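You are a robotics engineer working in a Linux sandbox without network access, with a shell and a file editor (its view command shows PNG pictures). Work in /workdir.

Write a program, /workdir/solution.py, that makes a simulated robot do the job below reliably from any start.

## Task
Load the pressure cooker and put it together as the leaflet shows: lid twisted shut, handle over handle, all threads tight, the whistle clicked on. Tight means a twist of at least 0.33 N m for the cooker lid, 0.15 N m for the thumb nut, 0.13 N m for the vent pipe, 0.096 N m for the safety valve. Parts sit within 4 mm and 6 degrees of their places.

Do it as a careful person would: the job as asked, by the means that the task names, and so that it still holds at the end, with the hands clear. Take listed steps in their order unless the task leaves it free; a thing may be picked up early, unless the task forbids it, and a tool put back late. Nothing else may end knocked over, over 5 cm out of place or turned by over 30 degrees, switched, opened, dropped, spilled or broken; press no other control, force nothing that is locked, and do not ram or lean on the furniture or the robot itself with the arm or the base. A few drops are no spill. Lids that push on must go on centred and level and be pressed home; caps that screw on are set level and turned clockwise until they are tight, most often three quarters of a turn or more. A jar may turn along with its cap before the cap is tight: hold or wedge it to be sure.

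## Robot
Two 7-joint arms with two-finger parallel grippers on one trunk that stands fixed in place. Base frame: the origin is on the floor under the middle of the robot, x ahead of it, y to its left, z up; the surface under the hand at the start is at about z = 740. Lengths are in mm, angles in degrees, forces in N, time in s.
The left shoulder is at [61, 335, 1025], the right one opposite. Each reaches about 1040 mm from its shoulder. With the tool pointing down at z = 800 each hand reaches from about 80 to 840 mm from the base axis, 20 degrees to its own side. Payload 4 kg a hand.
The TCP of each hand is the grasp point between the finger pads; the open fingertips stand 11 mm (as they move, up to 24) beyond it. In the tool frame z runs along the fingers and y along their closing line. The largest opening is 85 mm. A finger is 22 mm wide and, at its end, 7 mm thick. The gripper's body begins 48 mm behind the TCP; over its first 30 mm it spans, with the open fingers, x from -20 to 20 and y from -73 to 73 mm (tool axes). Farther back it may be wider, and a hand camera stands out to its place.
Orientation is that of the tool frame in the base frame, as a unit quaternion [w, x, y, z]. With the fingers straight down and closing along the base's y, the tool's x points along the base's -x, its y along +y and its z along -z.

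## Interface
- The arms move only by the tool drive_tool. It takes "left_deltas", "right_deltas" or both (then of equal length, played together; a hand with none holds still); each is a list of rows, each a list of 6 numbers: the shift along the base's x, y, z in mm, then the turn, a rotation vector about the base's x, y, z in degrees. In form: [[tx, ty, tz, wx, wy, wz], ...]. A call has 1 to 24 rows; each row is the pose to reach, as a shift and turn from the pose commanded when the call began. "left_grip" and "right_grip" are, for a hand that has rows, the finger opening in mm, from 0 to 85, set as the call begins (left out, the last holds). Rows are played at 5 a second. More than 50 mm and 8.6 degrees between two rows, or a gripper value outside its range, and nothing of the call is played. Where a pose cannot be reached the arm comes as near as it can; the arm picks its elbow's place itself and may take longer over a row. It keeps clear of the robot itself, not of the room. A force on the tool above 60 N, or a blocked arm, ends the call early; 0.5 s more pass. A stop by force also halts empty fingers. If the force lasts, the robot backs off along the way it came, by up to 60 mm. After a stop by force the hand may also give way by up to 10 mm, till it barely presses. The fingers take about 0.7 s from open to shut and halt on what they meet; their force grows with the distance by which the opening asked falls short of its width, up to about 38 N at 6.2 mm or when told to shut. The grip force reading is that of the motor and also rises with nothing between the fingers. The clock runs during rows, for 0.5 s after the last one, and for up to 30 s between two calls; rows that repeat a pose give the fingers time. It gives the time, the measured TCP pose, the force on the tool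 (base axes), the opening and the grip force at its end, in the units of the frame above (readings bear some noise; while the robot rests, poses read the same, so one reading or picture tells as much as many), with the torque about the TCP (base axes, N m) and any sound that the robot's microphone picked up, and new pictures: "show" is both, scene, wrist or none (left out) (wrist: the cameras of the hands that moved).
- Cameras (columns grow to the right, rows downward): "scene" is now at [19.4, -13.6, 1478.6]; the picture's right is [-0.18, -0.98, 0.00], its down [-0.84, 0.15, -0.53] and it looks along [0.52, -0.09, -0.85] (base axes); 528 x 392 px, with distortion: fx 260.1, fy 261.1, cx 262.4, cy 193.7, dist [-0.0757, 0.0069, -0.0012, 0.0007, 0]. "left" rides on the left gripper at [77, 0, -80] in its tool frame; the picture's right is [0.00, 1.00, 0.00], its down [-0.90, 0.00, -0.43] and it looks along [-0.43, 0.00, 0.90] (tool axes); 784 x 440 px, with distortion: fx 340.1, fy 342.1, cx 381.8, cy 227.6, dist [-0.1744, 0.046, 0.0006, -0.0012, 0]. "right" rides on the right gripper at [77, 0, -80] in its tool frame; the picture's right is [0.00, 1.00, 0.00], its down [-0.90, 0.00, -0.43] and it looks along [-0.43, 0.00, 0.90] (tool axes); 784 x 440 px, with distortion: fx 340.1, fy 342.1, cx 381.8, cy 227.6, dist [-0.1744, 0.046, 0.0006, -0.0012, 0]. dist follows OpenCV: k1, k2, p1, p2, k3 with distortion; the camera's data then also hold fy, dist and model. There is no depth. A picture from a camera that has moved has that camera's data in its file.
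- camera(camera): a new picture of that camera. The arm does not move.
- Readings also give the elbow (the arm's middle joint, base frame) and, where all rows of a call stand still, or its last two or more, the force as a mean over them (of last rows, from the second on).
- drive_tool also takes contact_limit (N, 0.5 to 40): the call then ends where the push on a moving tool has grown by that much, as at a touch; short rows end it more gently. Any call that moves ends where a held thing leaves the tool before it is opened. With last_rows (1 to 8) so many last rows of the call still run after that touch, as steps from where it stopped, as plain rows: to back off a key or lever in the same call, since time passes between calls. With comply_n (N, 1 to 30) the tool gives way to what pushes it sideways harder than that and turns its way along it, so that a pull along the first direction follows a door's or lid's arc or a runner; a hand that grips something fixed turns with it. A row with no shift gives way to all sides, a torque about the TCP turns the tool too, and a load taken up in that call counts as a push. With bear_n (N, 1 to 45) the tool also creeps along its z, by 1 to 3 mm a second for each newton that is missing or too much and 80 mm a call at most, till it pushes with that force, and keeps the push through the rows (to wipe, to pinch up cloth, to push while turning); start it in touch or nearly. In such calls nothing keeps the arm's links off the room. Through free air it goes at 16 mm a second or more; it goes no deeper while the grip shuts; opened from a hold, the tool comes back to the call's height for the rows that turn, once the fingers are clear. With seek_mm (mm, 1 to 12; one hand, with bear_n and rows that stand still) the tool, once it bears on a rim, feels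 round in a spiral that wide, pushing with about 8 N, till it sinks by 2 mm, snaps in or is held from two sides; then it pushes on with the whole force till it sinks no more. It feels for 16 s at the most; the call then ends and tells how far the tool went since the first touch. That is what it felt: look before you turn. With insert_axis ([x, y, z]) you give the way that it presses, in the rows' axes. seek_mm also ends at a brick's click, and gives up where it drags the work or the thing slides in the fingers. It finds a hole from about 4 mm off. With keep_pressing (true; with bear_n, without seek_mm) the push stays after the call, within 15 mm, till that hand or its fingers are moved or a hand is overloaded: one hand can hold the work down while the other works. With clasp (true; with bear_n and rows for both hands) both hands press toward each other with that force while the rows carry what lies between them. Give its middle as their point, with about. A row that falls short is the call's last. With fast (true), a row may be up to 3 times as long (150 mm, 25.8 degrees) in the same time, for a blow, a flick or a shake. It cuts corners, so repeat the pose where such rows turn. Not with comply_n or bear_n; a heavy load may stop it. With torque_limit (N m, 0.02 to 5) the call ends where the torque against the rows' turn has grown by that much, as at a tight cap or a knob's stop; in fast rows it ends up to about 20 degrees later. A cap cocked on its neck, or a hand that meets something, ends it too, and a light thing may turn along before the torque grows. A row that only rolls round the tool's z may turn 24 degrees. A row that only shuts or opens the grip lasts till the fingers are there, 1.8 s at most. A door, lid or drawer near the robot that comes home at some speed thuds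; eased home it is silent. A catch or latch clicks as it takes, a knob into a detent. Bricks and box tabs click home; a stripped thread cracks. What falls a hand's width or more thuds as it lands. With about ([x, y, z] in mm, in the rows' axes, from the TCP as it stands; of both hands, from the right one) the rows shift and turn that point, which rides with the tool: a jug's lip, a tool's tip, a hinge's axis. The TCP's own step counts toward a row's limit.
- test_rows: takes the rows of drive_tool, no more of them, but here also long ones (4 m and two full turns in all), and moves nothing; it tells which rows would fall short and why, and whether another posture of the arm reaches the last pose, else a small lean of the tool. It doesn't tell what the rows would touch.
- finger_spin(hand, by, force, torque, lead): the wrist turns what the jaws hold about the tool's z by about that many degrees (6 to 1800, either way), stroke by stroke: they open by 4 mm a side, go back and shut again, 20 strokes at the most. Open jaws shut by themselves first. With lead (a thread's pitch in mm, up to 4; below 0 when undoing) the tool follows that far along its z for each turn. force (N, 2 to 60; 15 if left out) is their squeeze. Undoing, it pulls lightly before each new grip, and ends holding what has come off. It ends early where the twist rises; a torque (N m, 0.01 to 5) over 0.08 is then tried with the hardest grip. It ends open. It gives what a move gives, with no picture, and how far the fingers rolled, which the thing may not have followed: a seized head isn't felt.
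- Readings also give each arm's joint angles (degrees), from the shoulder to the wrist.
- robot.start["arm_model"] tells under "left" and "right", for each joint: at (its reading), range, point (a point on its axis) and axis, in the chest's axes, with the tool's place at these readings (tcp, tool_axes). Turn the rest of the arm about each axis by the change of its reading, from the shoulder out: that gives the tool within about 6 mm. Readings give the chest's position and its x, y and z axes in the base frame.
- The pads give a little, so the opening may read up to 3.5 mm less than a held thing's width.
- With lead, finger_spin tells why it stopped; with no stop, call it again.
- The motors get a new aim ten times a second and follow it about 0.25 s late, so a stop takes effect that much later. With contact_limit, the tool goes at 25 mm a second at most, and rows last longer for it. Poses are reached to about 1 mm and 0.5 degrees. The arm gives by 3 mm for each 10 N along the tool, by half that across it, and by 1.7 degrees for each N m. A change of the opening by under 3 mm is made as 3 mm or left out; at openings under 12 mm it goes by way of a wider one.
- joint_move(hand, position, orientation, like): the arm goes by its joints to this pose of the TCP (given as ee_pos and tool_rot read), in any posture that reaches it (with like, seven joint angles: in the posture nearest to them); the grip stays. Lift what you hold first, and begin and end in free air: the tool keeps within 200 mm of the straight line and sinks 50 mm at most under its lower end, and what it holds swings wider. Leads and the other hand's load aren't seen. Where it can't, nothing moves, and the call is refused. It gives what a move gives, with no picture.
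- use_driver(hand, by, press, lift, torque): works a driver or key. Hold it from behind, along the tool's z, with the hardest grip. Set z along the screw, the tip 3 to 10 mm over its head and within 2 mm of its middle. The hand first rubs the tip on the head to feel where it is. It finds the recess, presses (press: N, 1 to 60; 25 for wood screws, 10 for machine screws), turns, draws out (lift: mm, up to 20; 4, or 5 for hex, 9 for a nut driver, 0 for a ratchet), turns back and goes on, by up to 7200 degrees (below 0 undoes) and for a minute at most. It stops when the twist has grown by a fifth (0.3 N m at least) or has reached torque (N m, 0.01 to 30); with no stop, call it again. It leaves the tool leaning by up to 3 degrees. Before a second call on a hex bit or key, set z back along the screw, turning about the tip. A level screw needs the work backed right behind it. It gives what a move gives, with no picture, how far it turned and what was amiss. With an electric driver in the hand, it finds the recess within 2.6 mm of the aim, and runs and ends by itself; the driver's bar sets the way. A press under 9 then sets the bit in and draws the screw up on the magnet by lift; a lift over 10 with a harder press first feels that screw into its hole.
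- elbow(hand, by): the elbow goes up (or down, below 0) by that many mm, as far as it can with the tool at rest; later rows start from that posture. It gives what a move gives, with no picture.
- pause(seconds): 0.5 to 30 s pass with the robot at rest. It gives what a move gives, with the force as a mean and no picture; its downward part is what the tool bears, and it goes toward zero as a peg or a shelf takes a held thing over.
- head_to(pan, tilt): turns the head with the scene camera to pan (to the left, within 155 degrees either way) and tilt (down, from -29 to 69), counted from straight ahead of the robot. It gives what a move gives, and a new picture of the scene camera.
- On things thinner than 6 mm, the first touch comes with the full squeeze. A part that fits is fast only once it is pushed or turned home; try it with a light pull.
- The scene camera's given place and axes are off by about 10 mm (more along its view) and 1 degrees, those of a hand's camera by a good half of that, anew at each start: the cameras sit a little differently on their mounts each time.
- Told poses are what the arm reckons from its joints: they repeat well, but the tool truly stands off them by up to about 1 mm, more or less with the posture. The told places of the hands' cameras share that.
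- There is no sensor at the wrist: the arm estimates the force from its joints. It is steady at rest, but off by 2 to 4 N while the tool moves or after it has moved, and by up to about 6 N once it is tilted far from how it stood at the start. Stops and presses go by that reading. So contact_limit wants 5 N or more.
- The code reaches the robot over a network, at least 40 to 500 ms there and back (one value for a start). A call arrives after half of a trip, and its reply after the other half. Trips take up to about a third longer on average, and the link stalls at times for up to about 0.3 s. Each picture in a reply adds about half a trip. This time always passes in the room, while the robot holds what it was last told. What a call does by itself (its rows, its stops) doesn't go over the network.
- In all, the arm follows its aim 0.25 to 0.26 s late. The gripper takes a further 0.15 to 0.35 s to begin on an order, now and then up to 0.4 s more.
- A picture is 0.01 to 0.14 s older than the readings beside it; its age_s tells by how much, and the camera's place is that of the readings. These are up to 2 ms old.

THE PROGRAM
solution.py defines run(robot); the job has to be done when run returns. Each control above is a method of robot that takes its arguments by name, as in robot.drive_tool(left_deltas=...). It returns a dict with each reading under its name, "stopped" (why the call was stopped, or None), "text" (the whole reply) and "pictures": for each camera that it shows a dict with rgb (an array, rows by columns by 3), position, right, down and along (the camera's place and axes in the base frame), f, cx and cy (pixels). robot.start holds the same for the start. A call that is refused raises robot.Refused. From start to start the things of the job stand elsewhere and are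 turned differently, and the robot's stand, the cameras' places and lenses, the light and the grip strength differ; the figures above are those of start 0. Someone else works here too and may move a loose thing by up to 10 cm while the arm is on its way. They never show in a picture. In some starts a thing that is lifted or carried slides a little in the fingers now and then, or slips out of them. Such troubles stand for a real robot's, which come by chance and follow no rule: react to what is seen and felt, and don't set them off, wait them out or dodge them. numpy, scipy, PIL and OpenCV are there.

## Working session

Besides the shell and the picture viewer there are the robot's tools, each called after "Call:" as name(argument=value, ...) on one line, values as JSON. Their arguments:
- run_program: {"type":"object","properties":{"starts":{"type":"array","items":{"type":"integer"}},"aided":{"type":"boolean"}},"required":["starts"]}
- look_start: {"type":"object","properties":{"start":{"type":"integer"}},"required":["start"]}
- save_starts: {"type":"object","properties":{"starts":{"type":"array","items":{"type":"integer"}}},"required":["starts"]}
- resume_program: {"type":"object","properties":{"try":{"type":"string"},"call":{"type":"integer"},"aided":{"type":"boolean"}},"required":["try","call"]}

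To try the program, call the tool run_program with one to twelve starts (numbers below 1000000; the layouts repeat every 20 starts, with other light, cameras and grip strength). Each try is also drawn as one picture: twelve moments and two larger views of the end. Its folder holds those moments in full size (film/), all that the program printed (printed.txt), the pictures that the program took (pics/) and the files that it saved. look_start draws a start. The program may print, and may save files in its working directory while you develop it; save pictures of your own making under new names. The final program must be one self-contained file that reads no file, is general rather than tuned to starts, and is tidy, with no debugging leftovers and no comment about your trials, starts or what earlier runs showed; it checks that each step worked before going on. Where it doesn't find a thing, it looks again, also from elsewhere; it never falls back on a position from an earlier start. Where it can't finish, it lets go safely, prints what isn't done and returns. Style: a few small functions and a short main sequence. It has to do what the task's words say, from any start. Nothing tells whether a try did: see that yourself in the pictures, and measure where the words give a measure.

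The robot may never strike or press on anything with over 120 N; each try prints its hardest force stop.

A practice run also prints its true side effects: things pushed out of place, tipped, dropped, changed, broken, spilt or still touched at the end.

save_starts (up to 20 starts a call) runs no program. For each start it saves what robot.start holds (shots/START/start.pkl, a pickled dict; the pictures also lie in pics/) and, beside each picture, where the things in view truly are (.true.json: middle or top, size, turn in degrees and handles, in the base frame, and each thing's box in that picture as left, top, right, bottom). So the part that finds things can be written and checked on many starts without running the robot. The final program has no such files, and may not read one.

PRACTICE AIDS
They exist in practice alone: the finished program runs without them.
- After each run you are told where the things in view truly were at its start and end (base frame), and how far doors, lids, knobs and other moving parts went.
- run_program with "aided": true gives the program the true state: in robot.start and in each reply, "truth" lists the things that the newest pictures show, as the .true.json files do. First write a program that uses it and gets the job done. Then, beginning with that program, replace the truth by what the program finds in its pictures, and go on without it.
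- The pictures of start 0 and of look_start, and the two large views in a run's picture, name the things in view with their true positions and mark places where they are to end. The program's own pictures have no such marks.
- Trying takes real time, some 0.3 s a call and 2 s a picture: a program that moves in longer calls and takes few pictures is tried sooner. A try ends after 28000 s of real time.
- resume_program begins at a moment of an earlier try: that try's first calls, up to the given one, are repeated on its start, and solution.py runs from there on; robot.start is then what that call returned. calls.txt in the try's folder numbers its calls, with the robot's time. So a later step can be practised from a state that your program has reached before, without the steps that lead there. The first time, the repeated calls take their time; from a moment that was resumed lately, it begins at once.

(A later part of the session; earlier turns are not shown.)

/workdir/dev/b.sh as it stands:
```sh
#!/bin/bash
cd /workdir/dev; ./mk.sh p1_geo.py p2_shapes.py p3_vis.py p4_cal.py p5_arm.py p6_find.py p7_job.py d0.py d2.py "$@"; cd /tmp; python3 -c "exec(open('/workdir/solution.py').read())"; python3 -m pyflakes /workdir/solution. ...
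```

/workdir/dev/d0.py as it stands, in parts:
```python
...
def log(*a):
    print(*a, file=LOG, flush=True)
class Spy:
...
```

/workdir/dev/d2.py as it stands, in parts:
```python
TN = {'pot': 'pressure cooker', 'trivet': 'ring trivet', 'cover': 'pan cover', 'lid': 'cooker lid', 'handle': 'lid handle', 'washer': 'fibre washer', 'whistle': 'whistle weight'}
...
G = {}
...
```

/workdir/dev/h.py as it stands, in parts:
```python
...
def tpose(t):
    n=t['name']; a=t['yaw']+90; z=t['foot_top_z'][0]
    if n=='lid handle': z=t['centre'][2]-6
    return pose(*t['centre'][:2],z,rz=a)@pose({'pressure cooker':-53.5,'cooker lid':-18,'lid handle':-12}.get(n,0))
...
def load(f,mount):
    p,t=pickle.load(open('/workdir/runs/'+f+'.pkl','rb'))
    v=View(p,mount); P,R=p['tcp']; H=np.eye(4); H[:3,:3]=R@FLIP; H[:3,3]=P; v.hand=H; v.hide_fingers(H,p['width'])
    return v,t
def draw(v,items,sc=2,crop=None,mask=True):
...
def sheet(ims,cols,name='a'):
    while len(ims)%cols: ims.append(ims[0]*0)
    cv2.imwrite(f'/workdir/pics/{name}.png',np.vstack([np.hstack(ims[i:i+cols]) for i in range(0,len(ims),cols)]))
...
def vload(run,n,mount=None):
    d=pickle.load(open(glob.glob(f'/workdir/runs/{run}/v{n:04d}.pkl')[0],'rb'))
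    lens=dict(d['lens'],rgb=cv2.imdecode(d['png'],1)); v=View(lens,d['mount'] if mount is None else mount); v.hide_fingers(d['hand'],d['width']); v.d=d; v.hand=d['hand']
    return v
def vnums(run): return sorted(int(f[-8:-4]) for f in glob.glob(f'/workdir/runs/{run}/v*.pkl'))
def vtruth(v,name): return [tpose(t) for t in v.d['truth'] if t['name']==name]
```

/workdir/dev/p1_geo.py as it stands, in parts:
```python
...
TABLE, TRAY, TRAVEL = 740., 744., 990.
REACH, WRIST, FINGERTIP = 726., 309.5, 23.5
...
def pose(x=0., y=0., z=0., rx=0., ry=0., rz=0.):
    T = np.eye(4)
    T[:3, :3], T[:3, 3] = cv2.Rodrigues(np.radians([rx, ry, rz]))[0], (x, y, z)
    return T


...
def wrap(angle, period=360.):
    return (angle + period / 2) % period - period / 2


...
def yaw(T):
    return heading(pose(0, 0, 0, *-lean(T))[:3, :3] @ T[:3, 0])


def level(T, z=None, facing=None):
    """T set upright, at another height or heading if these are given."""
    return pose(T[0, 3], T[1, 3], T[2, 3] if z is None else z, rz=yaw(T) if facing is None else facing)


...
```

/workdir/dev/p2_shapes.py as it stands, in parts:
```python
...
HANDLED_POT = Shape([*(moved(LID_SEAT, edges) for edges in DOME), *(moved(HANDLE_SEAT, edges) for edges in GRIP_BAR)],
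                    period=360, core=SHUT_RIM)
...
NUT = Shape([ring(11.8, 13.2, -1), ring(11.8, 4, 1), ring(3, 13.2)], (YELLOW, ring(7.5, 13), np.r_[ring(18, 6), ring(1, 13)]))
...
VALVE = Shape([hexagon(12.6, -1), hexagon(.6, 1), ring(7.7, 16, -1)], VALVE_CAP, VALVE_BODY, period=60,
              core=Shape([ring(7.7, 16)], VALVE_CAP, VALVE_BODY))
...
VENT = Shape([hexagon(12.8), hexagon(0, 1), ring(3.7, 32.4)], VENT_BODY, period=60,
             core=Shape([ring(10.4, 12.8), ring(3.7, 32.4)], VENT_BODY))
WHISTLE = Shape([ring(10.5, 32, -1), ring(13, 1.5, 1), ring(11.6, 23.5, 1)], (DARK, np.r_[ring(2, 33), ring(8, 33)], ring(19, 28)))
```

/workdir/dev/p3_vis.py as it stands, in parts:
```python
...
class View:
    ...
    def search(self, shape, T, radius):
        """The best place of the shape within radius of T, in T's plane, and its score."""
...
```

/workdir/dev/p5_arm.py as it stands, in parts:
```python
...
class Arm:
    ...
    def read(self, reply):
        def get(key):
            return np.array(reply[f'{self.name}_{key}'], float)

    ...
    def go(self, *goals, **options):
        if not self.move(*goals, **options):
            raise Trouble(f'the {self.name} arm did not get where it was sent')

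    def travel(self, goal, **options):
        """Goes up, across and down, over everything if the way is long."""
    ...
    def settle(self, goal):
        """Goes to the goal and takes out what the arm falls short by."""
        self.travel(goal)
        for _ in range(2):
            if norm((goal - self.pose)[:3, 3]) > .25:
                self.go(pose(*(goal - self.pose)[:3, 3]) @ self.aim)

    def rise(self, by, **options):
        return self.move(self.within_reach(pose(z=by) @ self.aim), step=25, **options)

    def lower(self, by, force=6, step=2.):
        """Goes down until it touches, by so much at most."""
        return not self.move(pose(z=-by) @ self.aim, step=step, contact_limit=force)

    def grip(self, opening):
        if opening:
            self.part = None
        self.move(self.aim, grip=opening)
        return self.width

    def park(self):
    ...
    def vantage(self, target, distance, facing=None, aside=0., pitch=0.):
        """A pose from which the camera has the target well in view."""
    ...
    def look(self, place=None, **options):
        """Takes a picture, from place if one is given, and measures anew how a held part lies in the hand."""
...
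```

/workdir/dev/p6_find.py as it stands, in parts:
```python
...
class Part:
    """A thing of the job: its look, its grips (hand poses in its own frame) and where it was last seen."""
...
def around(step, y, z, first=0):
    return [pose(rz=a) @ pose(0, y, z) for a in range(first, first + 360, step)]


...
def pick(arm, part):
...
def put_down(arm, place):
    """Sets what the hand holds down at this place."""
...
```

Call:
run_program(starts=[78,83,61,64,66,68,69,70], aided=true)

```text
start 78: the program ran to its end; ended at 1264 s after 425 calls; force stops 0; side effects: none; picture: runs/028_start78/film.png
truly, at the start (base frame, mm): pressure cooker middle [524.0, -8.0, 805.0], turned -77.0 degrees; ring trivet middle [431.0, -227.0, 752.0], turned -91.0 degrees; dal pan middle [591.0, -257.0, 765.0], turned -91.0 degrees; rice pan middle [435.0, -385.0, 765.0], turned -91.0 degrees; pan cover middle [471.0, 238.0, 757.0], turned -82.0 degrees; gasket middle [591.0, -257.0, 755.0], turned -91.0 degrees; lid handle middle [653.0, 176.0, 746.0], turned -83.0 degrees; fibre washer middle [411.0, 434.0, 753.0], turned -82.0 degrees; fibre washer middle [418.0, 383.0, 753.0], turned -82.0 degrees; cooker lid middle [607.0, 372.0, 770.0], turned -172.0 degrees; thumb nut middle [464.0, 439.0, 750.0], turned -82.0 degrees; thumb nut middle [471.0, 387.0, 750.0], turned -82.0 degrees; vent pipe middle [639.0, -416.0, 760.0], turned -91.0 degrees; safety valve middle [377.0, 310.0, 748.0], turned 70.0 degrees; whistle weight middle [564.0, -415.0, 761.0], turned -91.0 degrees; cooker pans tray middle [526.0, -309.0, 746.0], turned -91.0 degrees
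truly, at the end (base frame, mm): pressure cooker middle [529.0, -10.0, 805.0], turned -84.0 degrees; lid handle middle [591.0, -3.0, 894.0], turned -83.0 degrees; fibre washer middle [437.0, 16.0, 887.0], turned 104.0 degrees; fibre washer middle [476.0, -15.0, 897.0], turned -176.0 degrees; cooker lid middle [493.0, -14.0, 883.0], turned -83.0 degrees; thumb nut middle [579.0, -4.0, 907.0], turned 113.0 degrees; thumb nut middle [529.0, -9.0, 907.0], turned -163.0 degrees; safety valve middle [437.0, 16.0, 898.0], turned -14.0 degrees; whistle weight middle [475.0, -16.0, 931.0], turned 27.0 degrees; cooker pans tray middle [526.0, -309.0, 746.0], turned -91.0 degrees; cooker lid tray middle [552.0, 332.0, 746.0], turned -82.0 degrees
the handle lay against the tray's rim

start 83: the program ran to its end; ended at 1303 s after 419 calls; force stops 0; side effects: none; picture: runs/028_start83/film.png
truly, at the start (base frame, mm): pressure cooker middle [610.0, -54.0, 805.0], turned -90.0 degrees; ring trivet middle [500.0, -310.0, 752.0], turned -92.0 degrees; dal pan middle [659.0, -342.0, 765.0], turned -92.0 degrees; rice pan middle [502.0, -468.0, 765.0], turned -92.0 degrees; pan cover middle [491.0, 147.0, 757.0], turned -89.0 degrees; gasket middle [659.0, -342.0, 755.0], turned -92.0 degrees; lid handle middle [644.0, 110.0, 758.0], turned -89.0 degrees; fibre washer middle [457.0, 349.0, 753.0], turned -89.0 degrees; fibre washer middle [458.0, 297.0, 753.0], turned -89.0 degrees; cooker lid middle [643.0, 262.0, 770.0], turned -179.0 degrees; thumb nut middle [510.0, 347.0, 750.0], turned -89.0 degrees; thumb nut middle [511.0, 295.0, 750.0], turned -89.0 degrees; vent pipe middle [706.0, -501.0, 760.0], turned -92.0 degrees; safety valve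 middle [438.0, 226.0, 752.0], turned 94.0 degrees; whistle weight middle [631.0, -499.0, 761.0], turned -92.0 degrees; cooker pans tray middle [594.0, -393.0, 746.0], turned -92.0 degrees
truly, at the end (base frame, mm): pressure cooker middle [568.0, -23.0, 805.0], turned -95.0 degrees; lid handle middle [629.0, -29.0, 894.0], turned -95.0 degrees; fibre washer middle [515.0, -19.0, 897.0], turned 86.0 degrees; fibre washer middle [483.0, 21.0, 887.0], turned -174.0 degrees; cooker lid middle [532.0, -20.0, 883.0], turned -95.0 degrees; thumb nut middle [618.0, -27.0, 907.0], turned 114.0 degrees; thumb nut middle [568.0, -23.0, 907.0], turned -178.0 degrees; vent pipe middle [514.0, -19.0, 915.0], turned -3.0 degrees; safety valve middle [483.0, 20.0, 898.0], turned 3.0 degrees; whistle weight middle [514.0, -19.0, 931.0], turned 16.0 degrees; cooker pans tray middle [594.0, -393.0, 746.0], turned -92.0 degrees; cooker lid tray middle [583.0, 231.0, 746.0], turned -90.0 degrees

start 61: the program ran to its end; ended at 1356 s after 436 calls; force stops 0; side effects: none; picture: runs/028_start61/film.png
truly, at the start (base frame, mm): pressure cooker middle [592.0, -19.0, 805.0], turned -91.0 degrees; ring trivet middle [488.0, -202.0, 752.0], turned -91.0 degrees; dal pan middle [648.0, -231.0, 765.0], turned -91.0 degrees; rice pan middle [492.0, -360.0, 765.0], turned -91.0 degrees; pan cover middle [489.0, 234.0, 757.0], turned -93.0 degrees; gasket middle [648.0, -231.0, 755.0], turned -91.0 degrees; lid handle middle [640.0, 189.0, 758.0], turned -93.0 degrees; fibre washer middle [466.0, 438.0, 753.0], turned -93.0 degrees; fibre washer middle [464.0, 386.0, 753.0], turned -93.0 degrees; cooker lid middle [647.0, 341.0, 770.0], turned 177.0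 degrees; thumb nut middle [519.0, 433.0, 750.0], turned -93.0 degrees; thumb nut middle [517.0, 381.0, 750.0], turned -93.0 degrees; vent pipe middle [697.0, -390.0, 760.0], turned -91.0 degrees; safety valve middle [476.0, 331.0, 752.0], turned -93.0 degrees; whistle weight middle [622.0, -389.0, 761.0], turned -91.0 degrees; cooker pans tray middle [583.0, -283.0, 746.0], turned -91.0 degrees
truly, at the end (base frame, mm): pressure cooker middle [577.0, -8.0, 805.0], turned -96.0 degrees; lid handle middle [638.0, -12.0, 894.0], turned -96.0 degrees; fibre washer middle [493.0, 36.0, 887.0], turned 82.0 degrees; fibre washer middle [524.0, -2.0, 897.0], turned 161.0 degrees; cooker lid middle [541.0, -4.0, 883.0], turned -95.0 degrees; thumb nut middle [627.0, -12.0, 907.0], turned 112.0 degrees; thumb nut middle [577.0, -7.0, 907.0], turned 174.0 degrees; safety valve middle [492.0, 37.0, 898.0], turned -176.0 degrees; whistle weight middle [523.0, -2.0, 931.0], turned -6.0 degrees; cooker lid tray middle [586.0, 311.0, 746.0], turned -93.0 degrees; cooker pans tray middle [583.0, -283.0, 746.0], turned -91.0 degrees

start 64: the program ran to its end; ended at 1108 s after 391 calls; force stops 0; side effects: none; picture: runs/028_start64/film.png
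truly, at the start (base frame, mm): pressure cooker middle [499.0, 81.0, 805.0], turned -102.0 degrees; ring trivet middle [386.0, -177.0, 752.0], turned -91.0 degrees; dal pan middle [546.0, -207.0, 765.0], turned -91.0 degrees; rice pan middle [390.0, -335.0, 765.0], turned -91.0 degrees; pan cover middle [393.0, 291.0, 757.0], turned -90.0 degrees; gasket middle [546.0, -207.0, 755.0], turned -91.0 degrees; lid handle middle [546.0, 253.0, 758.0], turned -90.0 degrees; fibre washer middle [361.0, 494.0, 753.0], turned -90.0 degrees; fibre washer middle [361.0, 442.0, 753.0], turned -90.0 degrees; cooker lid middle [546.0, 405.0, 770.0], turned -180.0 degrees; thumb nut middle [414.0, 491.0, 750.0], turned -90.0 degrees; thumb nut middle [414.0, 439.0, 750.0], turned -90.0 degrees; vent pipe middle [595.0, -365.0, 760.0], turned -91.0 degrees; safety valve middle [341.0, 380.0, 752.0], turned 144.0 degrees; whistle weight middle [520.0, -364.0, 761.0], turned -91.0 degrees; cooker pans tray middle [481.0, -259.0, 746.0], turned -91.0 degrees
truly, at the end (base frame, mm): pressure cooker middle [503.0, 78.0, 805.0], turned -109.0 degrees; lid handle middle [562.0, 60.0, 894.0], turned -107.0 degrees; fibre washer middle [453.0, 95.0, 897.0], turned 72.0 degrees; fibre washer middle [430.0, 139.0, 887.0], turned 141.0 degrees; cooker lid middle [470.0, 90.0, 883.0], turned -107.0 degrees; thumb nut middle [552.0, 64.0, 907.0], turned 102.0 degrees; thumb nut middle [504.0, 79.0, 907.0], turned 145.0 degrees; vent pipe middle [595.0, -365.0, 760.0], turned -91.0 degrees; safety valve middle [341.0, 380.0, 752.0], turned 144.0 degrees; whistle weight middle [520.0, -364.0, 761.0], turned -91.0 degrees; cooker lid tray middle [486.0, 373.0, 746.0], turned -90.0 degrees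; cooker pans tray middle [481.0, -259.0, 746.0], turned -91.0 degrees
the fingers met something at the safety valve
the fingers met something at the safety valve
the fingers met something at the safety valve
the fingers met something at the safety valve
the fingers met something at the safety valve
the fingers met something at the safety valve
Stopped, as the safety valve could not be put in place. Not done: safety valve, whistle, vent pipe

start 66: the program ran to its end; ended at 512 s after 282 calls; force stops 0; side effects: none; picture: runs/028_start66/film.png
truly, at the start (base frame, mm): pressure cooker middle [506.0, 74.0, 805.0], turned -97.0 degrees; ring trivet middle [402.0, -131.0, 752.0], turned -91.0 degrees; dal pan middle [561.0, -161.0, 765.0], turned -91.0 degrees; rice pan middle [405.0, -289.0, 765.0], turned -91.0 degrees; pan cover middle [396.0, 353.0, 757.0], turned -96.0 degrees; gasket middle [561.0, -161.0, 755.0], turned -91.0 degrees; lid handle middle [545.0, 300.0, 758.0], turned -96.0 degrees; fibre washer middle [384.0, 558.0, 753.0], turned -96.0 degrees; fibre washer middle [379.0, 506.0, 753.0], turned -96.0 degrees; cooker lid middle [560.0, 452.0, 770.0], turned 174.0 degrees; thumb nut middle [437.0, 550.0, 750.0], turned -96.0 degrees; thumb nut middle [432.0, 498.0, 750.0], turned -96.0 degrees; vent pipe middle [609.0, -320.0, 760.0], turned -91.0 degrees; safety valve middle [425.0, 436.0, 752.0], turned 25.0 degrees; whistle weight middle [534.0, -318.0, 761.0], turned -91.0 degrees; cooker pans tray middle [496.0, -212.0, 746.0], turned -91.0 degrees
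truly, at the end (base frame, mm): pressure cooker middle [510.0, 70.0, 805.0], turned -104.0 degrees; lid handle middle [571.0, 56.0, 894.0], turned -103.0 degrees; fibre washer middle [384.0, 558.0, 753.0], turned -96.0 degrees; fibre washer middle [379.0, 506.0, 753.0], turned -96.0 degrees; cooker lid middle [475.0, 78.0, 883.0], turned -102.0 degrees; thumb nut middle [437.0, 550.0, 750.0], turned -96.0 degrees; thumb nut middle [358.0, -156.0, 750.0], turned 50.0 degrees; vent pipe middle [609.0, -320.0, 760.0], turned -91.0 degrees; safety valve middle [425.0, 436.0, 752.0], turned 25.0 degrees; whistle weight middle [534.0, -318.0, 761.0], turned -91.0 degrees; cooker lid tray middle [497.0, 426.0, 746.0], turned -96.0 degrees; cooker pans tray middle [496.0, -212.0, 746.0], turned -91.0 degrees
the handle slipped from the fingers
the handle slipped from the fingers
Stopped, as the thumb nut does not get tight. Not done: washer, washer, thumb nut, thumb nut, safety valve, whistle, vent pipe

start 68: the program ran to its end; ended at 1253 s after 400 calls; force stops 0; side effects: none; picture: runs/028_start68/film.png
truly, at the start (base frame, mm): pressure cooker middle [583.0, 6.0, 805.0], turned -105.0 degrees; ring trivet middle [437.0, -223.0, 752.0], turned -91.0 degrees; dal pan middle [596.0, -254.0, 765.0], turned -91.0 degrees; rice pan middle [440.0, -381.0, 765.0], turned -91.0 degrees; pan cover middle [434.0, 239.0, 757.0], turned -90.0 degrees; gasket middle [596.0, -254.0, 755.0], turned -91.0 degrees; lid handle middle [587.0, 200.0, 758.0], turned -90.0 degrees; fibre washer middle [403.0, 442.0, 753.0], turned -90.0 degrees; fibre washer middle [403.0, 390.0, 753.0], turned -90.0 degrees; cooker lid middle [588.0, 352.0, 770.0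], turned 180.0 degrees; thumb nut middle [456.0, 438.0, 750.0], turned -90.0 degrees; thumb nut middle [456.0, 386.0, 750.0], turned -90.0 degrees; vent pipe middle [644.0, -413.0, 760.0], turned -91.0 degrees; safety valve middle [454.0, 324.0, 752.0], turned 178.0 degrees; whistle weight middle [569.0, -411.0, 761.0], turned -91.0 degrees; cooker lid tray middle [527.0, 320.0, 746.0], turned -90.0 degrees
truly, at the end (base frame, mm): pressure cooker middle [586.0, 3.0, 805.0], turned -111.0 degrees; lid handle middle [645.0, -18.0, 894.0], turned -111.0 degrees; fibre washer middle [536.0, 22.0, 897.0], turned 70.0 degrees; fibre washer middle [516.0, 68.0, 887.0], turned 149.0 degrees; cooker lid middle [552.0, 16.0, 883.0], turned -110.0 degrees; thumb nut middle [633.0, -14.0, 907.0], turned 101.0 degrees; thumb nut middle [586.0, 4.0, 907.0], turned 162.0 degrees; safety valve middle [516.0, 68.0, 898.0], turned 48.0 degrees; whistle weight middle [536.0, 22.0, 931.0], turned -1.0 degrees; cooker lid tray middle [527.0, 320.0, 746.0], turned -90.0 degrees; cooker pans tray middle [531.0, -305.0, 746.0], turned -91.0 degrees

start 69: the program ran to its end; ended at 1331 s after 412 calls; force stops 0; side effects: none; picture: runs/028_start69/film.png
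truly, at the start (base frame, mm): pressure cooker middle [589.0, 100.0, 805.0], turned -98.0 degrees; ring trivet middle [496.0, -103.0, 752.0], turned -89.0 degrees; dal pan middle [657.0, -128.0, 765.0], turned -89.0 degrees; rice pan middle [505.0, -261.0, 765.0], turned -89.0 degrees; pan cover middle [504.0, 329.0, 757.0], turned -88.0 degrees; gasket middle [657.0, -128.0, 755.0], turned -89.0 degrees; lid handle middle [658.0, 295.0, 758.0], turned -88.0 degrees; fibre washer middle [466.0, 531.0, 753.0], turned -88.0 degrees; fibre washer middle [468.0, 479.0, 753.0], turned -88.0 degrees; cooker lid middle [654.0, 447.0, 770.0], turned -178.0 degrees; thumb nut middle [519.0, 529.0, 750.0], turned -88.0 degrees; thumb nut middle [521.0, 477.0, 750.0], turned -88.0 degrees; vent pipe middle [710.0, -285.0, 760.0], turned -89.0 degrees; safety valve middle [502.0, 424.0, 752.0], turned 173.0 degrees; whistle weight middle [635.0, -286.0, 761.0], turned -89.0 degrees; cooker pans tray middle [593.0, -181.0, 746.0], turned -89.0 degrees
truly, at the end (base frame, mm): pressure cooker middle [591.0, 99.0, 805.0], turned -103.0 degrees; lid handle middle [653.0, 86.0, 894.0], turned -102.0 degrees; fibre washer middle [513.0, 153.0, 887.0], turned 80.0 degrees; fibre washer middle [539.0, 112.0, 897.0], turned 80.0 degrees; cooker lid middle [556.0, 107.0, 883.0], turned -102.0 degrees; thumb nut middle [592.0, 100.0, 907.0], turned 107.0 degrees; thumb nut middle [640.0, 89.0, 907.0], turned 147.0 degrees; vent pipe middle [539.0, 111.0, 915.0], turned -10.0 degrees; safety valve middle [513.0, 153.0, 898.0], turned 57.0 degrees; whistle weight middle [539.0, 111.0, 931.0], turned -12.0 degrees; cooker lid tray middle [595.0, 413.0, 746.0], turned -88.0 degrees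; cooker pans tray middle [593.0, -181.0, 746.0], turned -89.0 degrees

start 70: the program ran to its end; ended at 1271 s after 430 calls; force stops 0; side effects: none; picture: runs/028_start70/film.png
truly, at the start (base frame, mm): pressure cooker middle [632.0, 143.0, 805.0], turned -86.0 degrees; ring trivet middle [502.0, -108.0, 752.0], turned -95.0 degrees; dal pan middle [659.0, -149.0, 765.0], turned -95.0 degrees; rice pan middle [493.0, -265.0, 765.0], turned -95.0 degrees; pan cover middle [501.0, 344.0, 757.0], turned -94.0 degrees; gasket middle [659.0, -149.0, 755.0], turned -95.0 degrees; lid handle middle [651.0, 297.0, 758.0], turned -94.0 degrees; fibre washer middle [482.0, 549.0, 753.0], turned -94.0 degrees; fibre washer middle [478.0, 497.0, 753.0], turned -94.0 degrees; cooker lid middle [661.0, 448.0, 770.0], turned 176.0 degrees; thumb nut middle [534.0, 542.0, 750.0], turned -94.0 degrees; thumb nut middle [531.0, 491.0, 750.0], turned -94.0 degrees; vent pipe middle [695.0, -311.0, 760.0], turned -95.0 degrees; safety valve middle [538.0, 426.0, 752.0], turned -44.0 degrees; whistle weight middle [620.0, -304.0, 761.0], turned -95.0 degrees; cooker pans tray middle [590.0, -196.0, 746.0], turned -95.0 degrees
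truly, at the end (base frame, mm): pressure cooker middle [610.0, 119.0, 805.0], turned -94.0 degrees; lid handle middle [673.0, 117.0, 894.0], turned -93.0 degrees; fibre washer middle [556.0, 122.0, 897.0], turned 84.0 degrees; fibre washer middle [525.0, 160.0, 887.0], turned 154.0 degrees; cooker lid middle [574.0, 122.0, 883.0], turned -93.0 degrees; thumb nut middle [660.0, 117.0, 907.0], turned 115.0 degrees; thumb nut middle [611.0, 120.0, 907.0], turned 163.0 degrees; safety valve middle [524.0, 160.0, 898.0], turned -114.0 degrees; whistle weight middle [557.0, 122.0, 931.0], turned -7.0 degrees; cooker lid tray middle [599.0, 420.0, 746.0], turned -94.0 degrees; cooker pans tray middle [590.0, -196.0, 746.0], turned -95.0 degrees
```

```bash
cd /workdir; dev/sum.sh 028 | cut -c1-900; sed -n '/== handle/,$p' runs/028_start66/dev.txt | grep -v track | cut -c1-170 | head -40
```

```text
--- 028_start61 clock 1355.4
    [-0.1  0.1  0. ] 0.2
    [ 0.2 -0.1  0. ] -0.5
   trivet i[-0.1 1.2 -0.9] | dal pa i[2.0 -1.4 0.6] | rice p i[1.7 -1.6 -1.2] | cover i[1.9 -1.1 1.2] | gasket i[0.1 0.6 0.8] | lid T1.06 shut -0.5>-6.1 lid -5.4 | handle g0.7 i[0.0 0.1 -0.0] | thumb  g7.1 s830 s900 s383! s1! i[0.2 0.1 0.0] | thumb  g7.5 s820 s720 s605! s12 s1! i[0.6 0.2 -0.0] | washer g0.4 i[0.4 0.8 -0.0] | washer g1.2 i[0.5 -0.1 -0.0] | safety g4.5 s860 s193! s1! i[0.2 0.3 0.0] | vent p g9.1 g4.0 s960 s113! s1! i[-1.1 0.9 0.0] | whistl g1.3 {heard: snap} i[-0.1 0.0 0.0]
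--- 028_start64 clock 1108.3
    [-0.4 -0.7  0. ] 0.0
    [-0.7  1.2  0. ] 0.1
   trivet i[1.2 0.1 1.1] | dal pa i[2.8 -0.2 -0.3] | rice p i[2.0 -1.2 -1.7] | cover i[0.9 -1.7 0.4] | gasket i[-0.2 0.2 1.2] | lid T0.41 shut -12.0>-18.3 lid -17.6 | handle g0.3 i[-0.1 -0.3 -0.0] | thumb  g7.0 s840 s720 s553! s1! i[0.1 0.6 0.0] | thumb  g7.2 s830 s720 s587! s12 s1! i[0.6 0.9 -0.0] | washer g2.0 i[0.2 0.3 -0.0] | washer g0.7 i[0.0 -0.3 -0.0] | safety !pick #332: the fingers met something at the safety valve !pick #343: the fingers met something at the safety valve !pick #353: the fingers met something at the safety valve !pick #365: the fingers met something at the safety valve !pick #376: the fingers met something at the safety valve !pick #387: the fingers met something at the safety valve
--- 028_start66 clock 511.7
    [-0.2 -1.1  0. ] -0.1
    [-0.2  0.   0. ] 0.1
   trivet HELD[-0.6, -0.9, -3.0] HELD[-0.6, -0.9, -4.4] i[0.8 -0.3 -0.2] | dal pa i[2.2 -1.3 -0.2] | rice p i[2.1 -1.7 -1.8] | cover i[1.7 -1.8 0.5] | gasket i[-0.3 0.3 1.2] | lid T0.97 shut -7.1>-13.5 lid -12.4 | handle {stopped in row 4 (left hand): the held thing left } {stopped in row 2 (left hand): the held thing left } g0.1 i[-0.2 1.0 -0.0] | thumb  g8.4 s130 s0 s0 s0 s0 s0 s0 s0 i[-1.2 -2.3 0.0] tt180
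--- 028_start68 clock 1252.5
    [ 0.2 -1.2  0. ] 0.1
    [-0.2 -0.   0. ] -0.0
   trivet i[-1.2 0.4 0.9] | dal pa i[1.3 -0.2 0.2] | rice p i[1.0 0.4 -1.0] | cover i[0.5 0.1 1.9] | gasket i[0.1 0.4 0.9] | lid T1.03 shut -14.9>-20.9 lid -19.9 | handle g-0.1 i[0.4 0.2 -0.0] | thumb  g7.4 s810 s730 s588! s1! i[-0.1 0.3 0.0] | thumb  g7.3 s810 s720 s604! s12 s1! i[0.4 0.5 0.0] | washer g2.0 i[0.1 -0.1 -0.0] | washer g0.8 i[0.3 -0.3 -0.0] | safety g4.9 s840 s193! s1! i[0.2 0.1 0.0] | vent p g4.1 s750 s321! s1! i[-0.4 0.5 -0.0] | whistl g1.6 {heard: snap} i[0.0 0.0 0.0]
--- 028_start69 clock 1331.3
    [0.1 0.  0. ] 0.3
    [-1.1 -1.   0. ] 0.3
   trivet i[0.6 0.1 0.1] | dal pa i[2.2 -0.8 -0.3] | rice p i[1.3 -0.6 -1.4] | cover i[0.6 -0.8 2.1] | gasket i[-0.2 0.3 0.9] | lid T1.00 shut -7.8>-12.6 lid -12.5 | handle g-0.2 i[1.0 1.2 -0.0] | thumb  g7.4 s820 s720 s604! s12 s1! i[0.2 0.3 0.0] | thumb  g7.5 s810 s720 s604! s12 s1! i[0.7 0.6 -0.0] | washer g12.6 g1.8 i[-0.0 1.1 -0.0] | washer g12.1 g0.5 i[0.4 -0.1 -0.0] | safety g4.7 s850 s193! s1! i[0.2 0.4 0.0] | vent p g3.6 s920 s152! s1! i[-0.6 -0.6 0.0] | whistl g1.3 {heard: snap} i[-0.8 1.8 0.0]
--- 028_start70 clock 1271.4
    [-0.1 -0.5  0. ] -0.3
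    [-1.3  0.3  0. ] 0.2
   trivet i[0.8 -0.0 0.1] | dal pa i[2.6 -0.9 -0.6] | rice p i[2.2 -0.0 -1.0] | cover i[1.5 0.2 2.1] | gasket i[-0.1 0.2 1.1] | lid T0.60 shut 3.3>-4.4 lid -3.4 | handle g0.2 i[0.7 0.0 -0.0] | thumb  g7.5 s830 s720 s587! s12 s1! i[-0.1 -0.1 0.0] | thumb  g7.2 s820 s900 s424! s12 s1! i[0.5 -0.3 -0.0] | washer g1.6 i[-0.3 0.2 -0.0] | washer g0.9 i[0.5 0.9 -0.0] | safety g4.5 s850 s193! s1! i[0.6 0.2 0.0] | vent p g4.3 s750 s321! s1! i[-0.6 0.2 0.0] | whistl g1.6 {heard: snap} i[-1.3 1.5 0.0]
--- 028_start78 clock 1263.6
    [-0.9 -0.6  0. ] -0.5
    [-1.1  0.4  0. ] -0.4
   trivet i[-0.7 -0.5 0.7] | dal pa i[0.9 -2.0 -0.4] | rice p i[1.3 -1.7 -1.1] | cover i[0.8 -2.4 -0.1] | gasket i[0.2 0.5 1.1] | lid T1.02 shut 12.3>9.2 lid 7.0 | handle !pick #201: the handle lay against the tray's rim g-0.4 i[-0.0 -0.2 -0.0] | thumb  g7.2 s850 s730 s578! s12 s1! i[0.2 0.7 0.0] | thumb  g7.4 s840 s730 s579! s12 s1! i[0.5 1.0 -0.0] | washer g0.6 i[0.6 0.3 -0.0] | washer g0.8 i[0.2 -0.2 0.0] | safety g4.9 s880 s153! s1! i[0.1 -0.1 0.0] | vent p g4.3 s980 s71! s1! i[-0.5 -0.3 0.0] | whistl g1.6 {heard: snap} i[-0.2 -0.2 0.0]
--- 028_start83 clock 1302.7
    [0.3 0.7 0. ] -0.4
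    [-1.8 -1.5  0. ] 0.5
   trivet i[0.8 -1.0 -0.1] | dal pa i[1.5 -1.7 -0.1] | rice p i[2.4 -1.5 -1.0] | cover i[2.4 -1.7 0.4] | gasket i[-0.0 0.5 1.6] | lid T0.93 shut 0.4>-5.1 lid -4.7 | handle g-0.1 i[-0.5 -0.3 -0.0] | thumb  g7.0 s830 s720 s563! s1! i[0.2 0.6 0.0] | thumb  g7.1 s820 s720 s604! s12 s1! i[0.5 0.9 -0.0] | washer g2.1 i[0.9 0.2 -0.0] | washer g0.9 i[-0.2 0.5 0.0] | safety g4.7 s860 s193! s1! i[0.0 0.2 0.0] | vent p g4.4 s960 s104! s1! i[0.5 0.1 -0.0] | whistl g1.7 {heard: snap} i[0.1 -0.2 0.0]
== handle #195 t340
  measure [197, 199] [533.2 302.1 752.0] y-5.8 t0.0 err [ 0.1  0.9 -0. ] 0.2 met 0.98 1.00
  picked #204 w 27.9 held [12.0 0.0 -25.4] y180.0 t0.0 yaw 174 j7 -9
  #206 drive_tool: stopped in row 4 (left hand): the held thing left the tool; 
  locate 209 [457.2 82.0 856.7] y-12.4 t0.0 err [-0.2 -0.8 -0.3] -0.4 met 0.95
  measure [211, 213] [531.0 290.0 752.0] y10.4 t0.0 err [-0.2  0.3 -0. ] -0.6 met 0.98 0.99
  picked #218 w 27.9 held [12.0 0.0 -25.2] y-180.0 t0.0 yaw -170 j7 -22
  #219 drive_tool: stopped in row 2 (left hand): the held thing left the tool; 
  locate 222 [457.3 82.0 856.7] y-12.4 t0.0 err [-0.1 -0.7 -0.3] -0.4 met 0.93
  measure [224, 226] [533.5 295.3 752.0] y2.9 t0.0 err [ 0.4 -0.1 -0. ] -0.1 met 0.98 0.98
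  picked #231 w 27.9 held [12.0 0.0 -25.3] y180.0 t0.0 yaw -177 j7 -15
  #234 held [11.4 -0.8 -25.4] y179.9 t0.3 | [468.8 22.9 958.0] y-12.7 t0.4 err [-0.4  0.4  0. ] -0.7
  #236 held [11.8 -0.6 -25.3] y179.9 t0.1 | [559.2 59.8 915.9] y-12.6 t0.2 err [-0.1  0.3  0.9] -0.6
  lower #240 True [558.6 60.1 888.0] y-12.6 t0.3 [-0.1 -1.5  0.9]
  slip (0, 0) gap 0.1 [-0.1 -1.5  0.9] [0.6 0.1 0.1]
  inspect [-0.2 1.0 -0.0] y1.9 t0.0 | [558.8 59.9 887.8] y-10.8 t0.0 err [ 0.5  0.4 -0.2] 1.2
== thumb nut #244 t421
  spot 246 thumb nut 15 None
  spot 246 thumb nut 140 None
  measure [250, 252] [432.0 499.7 744.0] y-0.0 t0.0 err [ 0.   1.7 -0. ] met 0.88 0.95
  picked #257 w 24.4 held [-0.0 0.0 -26.6] y150.0 t0.0 yaw -150 j7 -9
  #261 held [0.6 0.1 -26.6] y150.0 t0.0 | [509.6 70.5 939.9] y-132.5 t0.5 err [-0.4 -0.5 -0.1] tt1
  #263 held [0.7 0.3 -26.6] y150.2 t0.0 | [509.7 70.7 913.8] y-132.3 t0.5 err [-0.3 -0.3 -1.2] tt1
  lower #267 True [509.8 69.5 908.1] y-132.3 t0.5 [ 0.9 -0.3  0.8]
  slip (0, 0) gap 8.4 [ 0.9 -0.3  0.8] [-0.5 -0.1  8.4]
  spin 1800 10 0.06 130.0 the grip shut on nothing [511.0 67.9 934.8] y127.6 t0.3 [-20.6  12.4]
  spin 1800 10 0.06 0.0 aws are shut, and hold nothing [511.0 67.9 934.8] y127.6 t0.3 [-20.7  12.4]
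  spin 1800 10 0.06 0.0 aws are shut, and hold nothing [511.0 67.9 934.8] y127.6 t0.3 [-20.7  12.4]
  spin 1800 10 0.06 0.0 aws are shut, and hold nothing [511.0 67.9 934.8] y127.6 t0.3 [-20.6  12.4]
  spin 1800 10 0.06 0.0 aws are shut, and hold nothing [511.0 67.9 934.8] y127.6 t0.3 [-20.6  12.4]
  spin 1800 10 0.06 0.0 aws are shut, and hold nothing [511.0 67.9 934.8] y127.6 t0.3 [-20.7  12.4]
  spin 1800 10 0.06 0.0 aws are shut, and hold nothing [511.0 67.9 934.8] y127.6 t0.3 [-20.7  12.4]
  spin 1800 10 0.06 0.0 aws are shut, and hold nothing [511.0 67.9 934.8] y127.6 t0.3 [-20.6  12.4]
  inspect [-1.2 -2.3 0.0] y0.0 t0.0 | [508.5 67.6 899.7] y-13.1 t0.0 err [150.5 223.6 155.7] tt180
  after [('pressure cooker', -104.0), ('cooker lid', -102.0), ('cooker pans tray', -91.0)]
clock 511.7
```

```bash
cd /workdir; sed -n '/== safety/,$p' runs/028_start64/dev.txt | grep measure | cut -c1-120 | head -2; python3 - <<'E'
import re
L=open('/workdir/runs/028_start64/log.txt').read()
for n in (332,343,353,365,376,387):
    b=re.search(r'^#%d .*?(?=^#\d+ )'%n,L,re.S|re.M).group(0)
    q=eval(re.search(r'left_tool_rot: (.*)',b).group(1))
    import math
    print(n,re.search(r'left_ee_pos: (.*)',b).group(1),'yaw %.0f'%((2*math.degrees(math.atan2(-q[1],q[2]))+180)%360-180))
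E
cat > /tmp/d.py <<'E'
exec(open('/workdir/dev/h.py').read())
ims=[]
for run,n,name in (('028_start64',327,'safety valve'),('028_start64',329,'safety valve'),('028_start66',263,'thumb nut'),('028_start66',vnums('028_start66')[-1],None)):
    n=min(vnums(run),key=lambda k:abs(k-n)); v=vload(run,n)
    p=min(vtruth(v,name),key=lambda T:norm(T[:3,3]-v.hand[:3,3]))[:3,3] if name else np.array([510,70,900])
    ims.append(draw(v,[],3,(p,(380,380)),mask=False))
sheet(ims,4)
E
python3 /tmp/d.py; grep -h "slip" runs/02[5-8]*/dev.txt | awk '{for(i=1;i<=NF;i++) if($i=="gap") print $(i+1)}' | sort -n | tr '\n' ' '
```

```text
  measure [326, 328] [341.0 379.6 744.0] y-6.7 t0.0 err [-0.  -0.4  0. ] -0.7 met 0.83 0.97
  measure [337, 339] [341.0 379.3 744.0] y-5.6 t0.0 err [ 0.  -0.7  0. ] 0.4 met 0.83 0.97
332 [341.3, 378.8, 774.6] yaw 173
343 [341.4, 378.5, 774.7] yaw 174
353 [341.4, 379.6, 774.8] yaw -126
365 [339.9, 379.4, 774.4] yaw 114
376 [340.2, 379.3, 774.7] yaw -157
387 [341.3, 379.4, 774.5] yaw 143
-0.4 -0.2 -0.1 -0.1 0.1 0.1 0.2 0.2 0.3 0.4 0.4 0.5 0.6 0.7 0.7 0.7 0.8 0.8 0.8 0.9 0.9 0.9 1.2 1.2 1.3 1.3 1.4 1.4 1.6 1.6 1.6 1.6 1.6 1.6 1.7 1.7 1.8 1.8 1.9 2.0 2.0 2.0 2.1 2.1 3.0 3.6 3.6 3.8 3.9 4.0 4.1 4.2 4.2 4.3 4.3 4.4 4.5 4.5 4.7 4.7 4.8 4.8 4.9 4.9 5.4 6.6 6.7 6.9 7.0 7.0 7.0 7.1 7.1 7.2 7.2 7.2 7.2 7.2 7.3 7.4 7.4 7.4 7.4 7.4 7.5 7.5 7.5 7.5 7.6 8.4 9.1 9.4 10.3 10.3 10.4 10.5 10.7 12.0 12.1 12.6 13.3 13.5 13.6 13.8 13.8 13.8 24.9 25.0 25.2 25.2 25.2 25.2 25.2 25.5 25.5 25.7 25.7 
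```

View /workdir/pics/a.png

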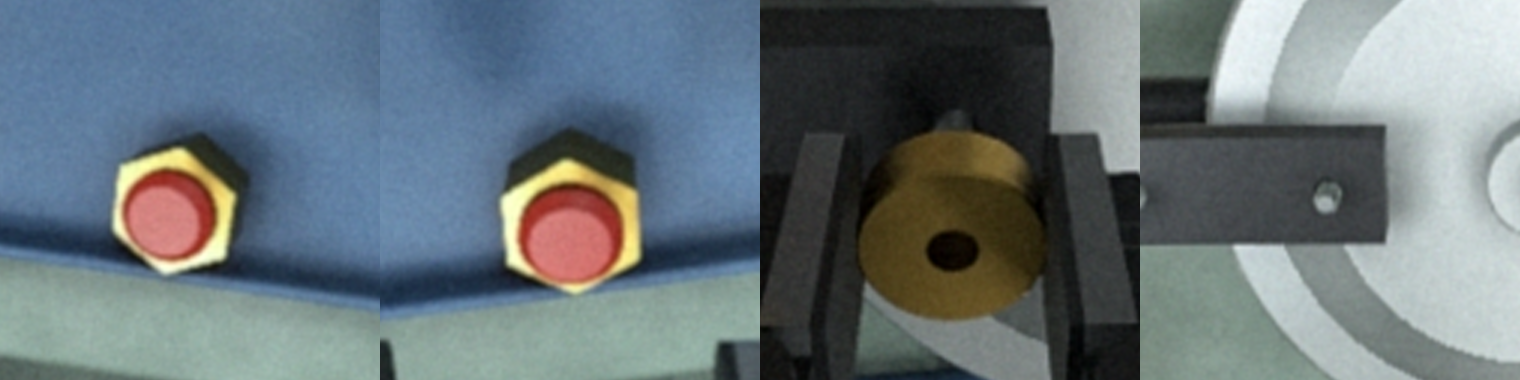

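```bash
cd /workdir/dev; grep -n "== thumb" /workdir/runs/028_start83/dev.txt | head -1; sed -n '222,228p' /workdir/runs/028_start83/calls.txt | cut -c1-120
cat > mkprac.py <<'E'
# mkprac.py run call body.py -> prac.py with the calibration of that run
import sys
exec(open('/workdir/dev/h.py').read())
run,call=sys.argv[1],int(sys.argv[2]); M={};TR={}
for n in vnums(run):
    d=pickle.load(open(f'/workdir/runs/{run}/v{n:04d}.pkl','rb')); M[d['arm']]=d['mount'].tolist()
    for t in d['truth']:
        if n<=call: TR[t['name']]=t
        if n<60 and t['name'] in('cooker lid','ring trivet') and t['centre'][2]<775: TR['0'+t['name']]=t
        if 'tray' in t['name']: TR[t['name']]=t
open('/workdir/dev/prac.py','w').write(f'''
MOUNTS={M!r}
TR={ {k:v for k,v in TR.items() if 'tray' in k or 'cooker' in k or k[0]=='0'}!r}
def setup(robot, things):
    G['r'] = robot = Spy(robot)
    pot = Part('pot', HANDLED_POT, 30, 12, [], TABLE); pot.pose = level(tpose(TR['cooker lid']), TABLE)
    left, right = Arm(robot, 'left', pot, things), Arm(robot, 'right', pot, things)
    for arm, tray, free in ((left, 'cooker lid tray', '0cooker lid'), (right, 'cooker pans tray', '0ring trivet')):
        arm.mount = np.array(MOUNTS[arm.name]); arm.tray = level(tpose(TR[tray]), TABLE)
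        arm.free = level(tpose(TR[free]), TRAY, 110 * arm.side)
    return robot, pot, left, right
'''+open(sys.argv[3]).read())
E
cat > x1.py <<'E'
def quarter_turn(arm, height):
    low = arm.free @ pose(-1.5) @ pose(ry=66) @ pose(-11, 0, FINGERTIP)
    arm.travel(pose(z=45) @ low, grip=38)
    arm.settle(pose(z=6) @ low)
    arm.lower(10, step=1.5)
    log('   low', (arm.pose - low)[:3, 3], arm.joints)
    arm.rise(1)
    log('   width', arm.grip(0))
    centre = arm.free @ pose(z=height)
    up = centre @ pose(ry=-88) @ inv(centre) @ arm.pose
    arm.go(pose(z=30) @ arm.aim, pose(z=30) @ up, step=15)
    arm.go(pose(z=16 - height) @ up, step=5)
    arm.lower(12, step=1.5)
    log('   up', (arm.pose - up)[2, 3] + height, arm.width, arm.joints)
    arm.grip(38)
    arm.rise(45)

def shots(arm, name, tag):
    c = arm.free @ pose(z=10)
    for aside, d in ((-.3, 190), (.3, 190), (0, 430)):
        v = arm.look(arm.vantage(c, d, None, aside), grip=85)
    t = min((t for t in arm.robot.truth if t['name'] == name), key=lambda t: norm(np.array(t['centre']) - c[:3, 3]))
    log('SHOT', tag, name, v.n, (inv(arm.free) @ pose(*t['centre']))[:3, 3], t['tilt'], t['yaw'], t['size'])

def run(robot):
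    nut = Part('thumb nut', NUT, 38, 24, around(15, 0, 26.3))
    valve = Part('safety valve', VALVE, 36, 21, around(60, 0, 26.3))
    vent = Part('vent pipe', VENT, 36, 21, around(60, 0, 26.3))
    whistle = Part('whistle', WHISTLE, 38, 26, around(15, 0, 31))
    robot, pot, left, right = setup(robot, [nut, valve, vent, whistle])
    for arm, part, heights in ((left, nut, (8.5, 12, 4.5, 12)), (left, valve, (8.5, 10, 7.5, 10)), (right, whistle, (8.5, 13, 25, 13)), (right, vent, (8.5,))):
        try:
            if arm is right: left.park()
            pick(arm, part); arm.rise(40)
            put_down(arm, level(arm.free, facing=yaw(arm.free) + wrap(yaw(arm.held), 60)) if part.shape.period else level(arm.free, facing=yaw(arm.free) + yaw(arm.held)))
            for i, h in enumerate(heights):
                quarter_turn(arm, h)
                shots(arm, TN.get(part.name, part.name), i + 1)
        except Trouble as e:
            log('TROUBLE', e); arm.grip(38); arm.rise(40)
        arm.free = pose(-20 if arm is right else 0, 45 * arm.side * (-1 if arm is left else 1)) @ arm.free
E
python3 mkprac.py 028_start83 225 x1.py && ./b.sh prac.py
```

```text
77:== thumb nut #232 t385
222 368.6 s camera
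223 370.9 s drive_tool
224 371.1 s camera
225 372.7 s drive_tool
226 373.5 s drive_tool
227 374.4 s drive_tool
228 378.9 s drive_tool
```

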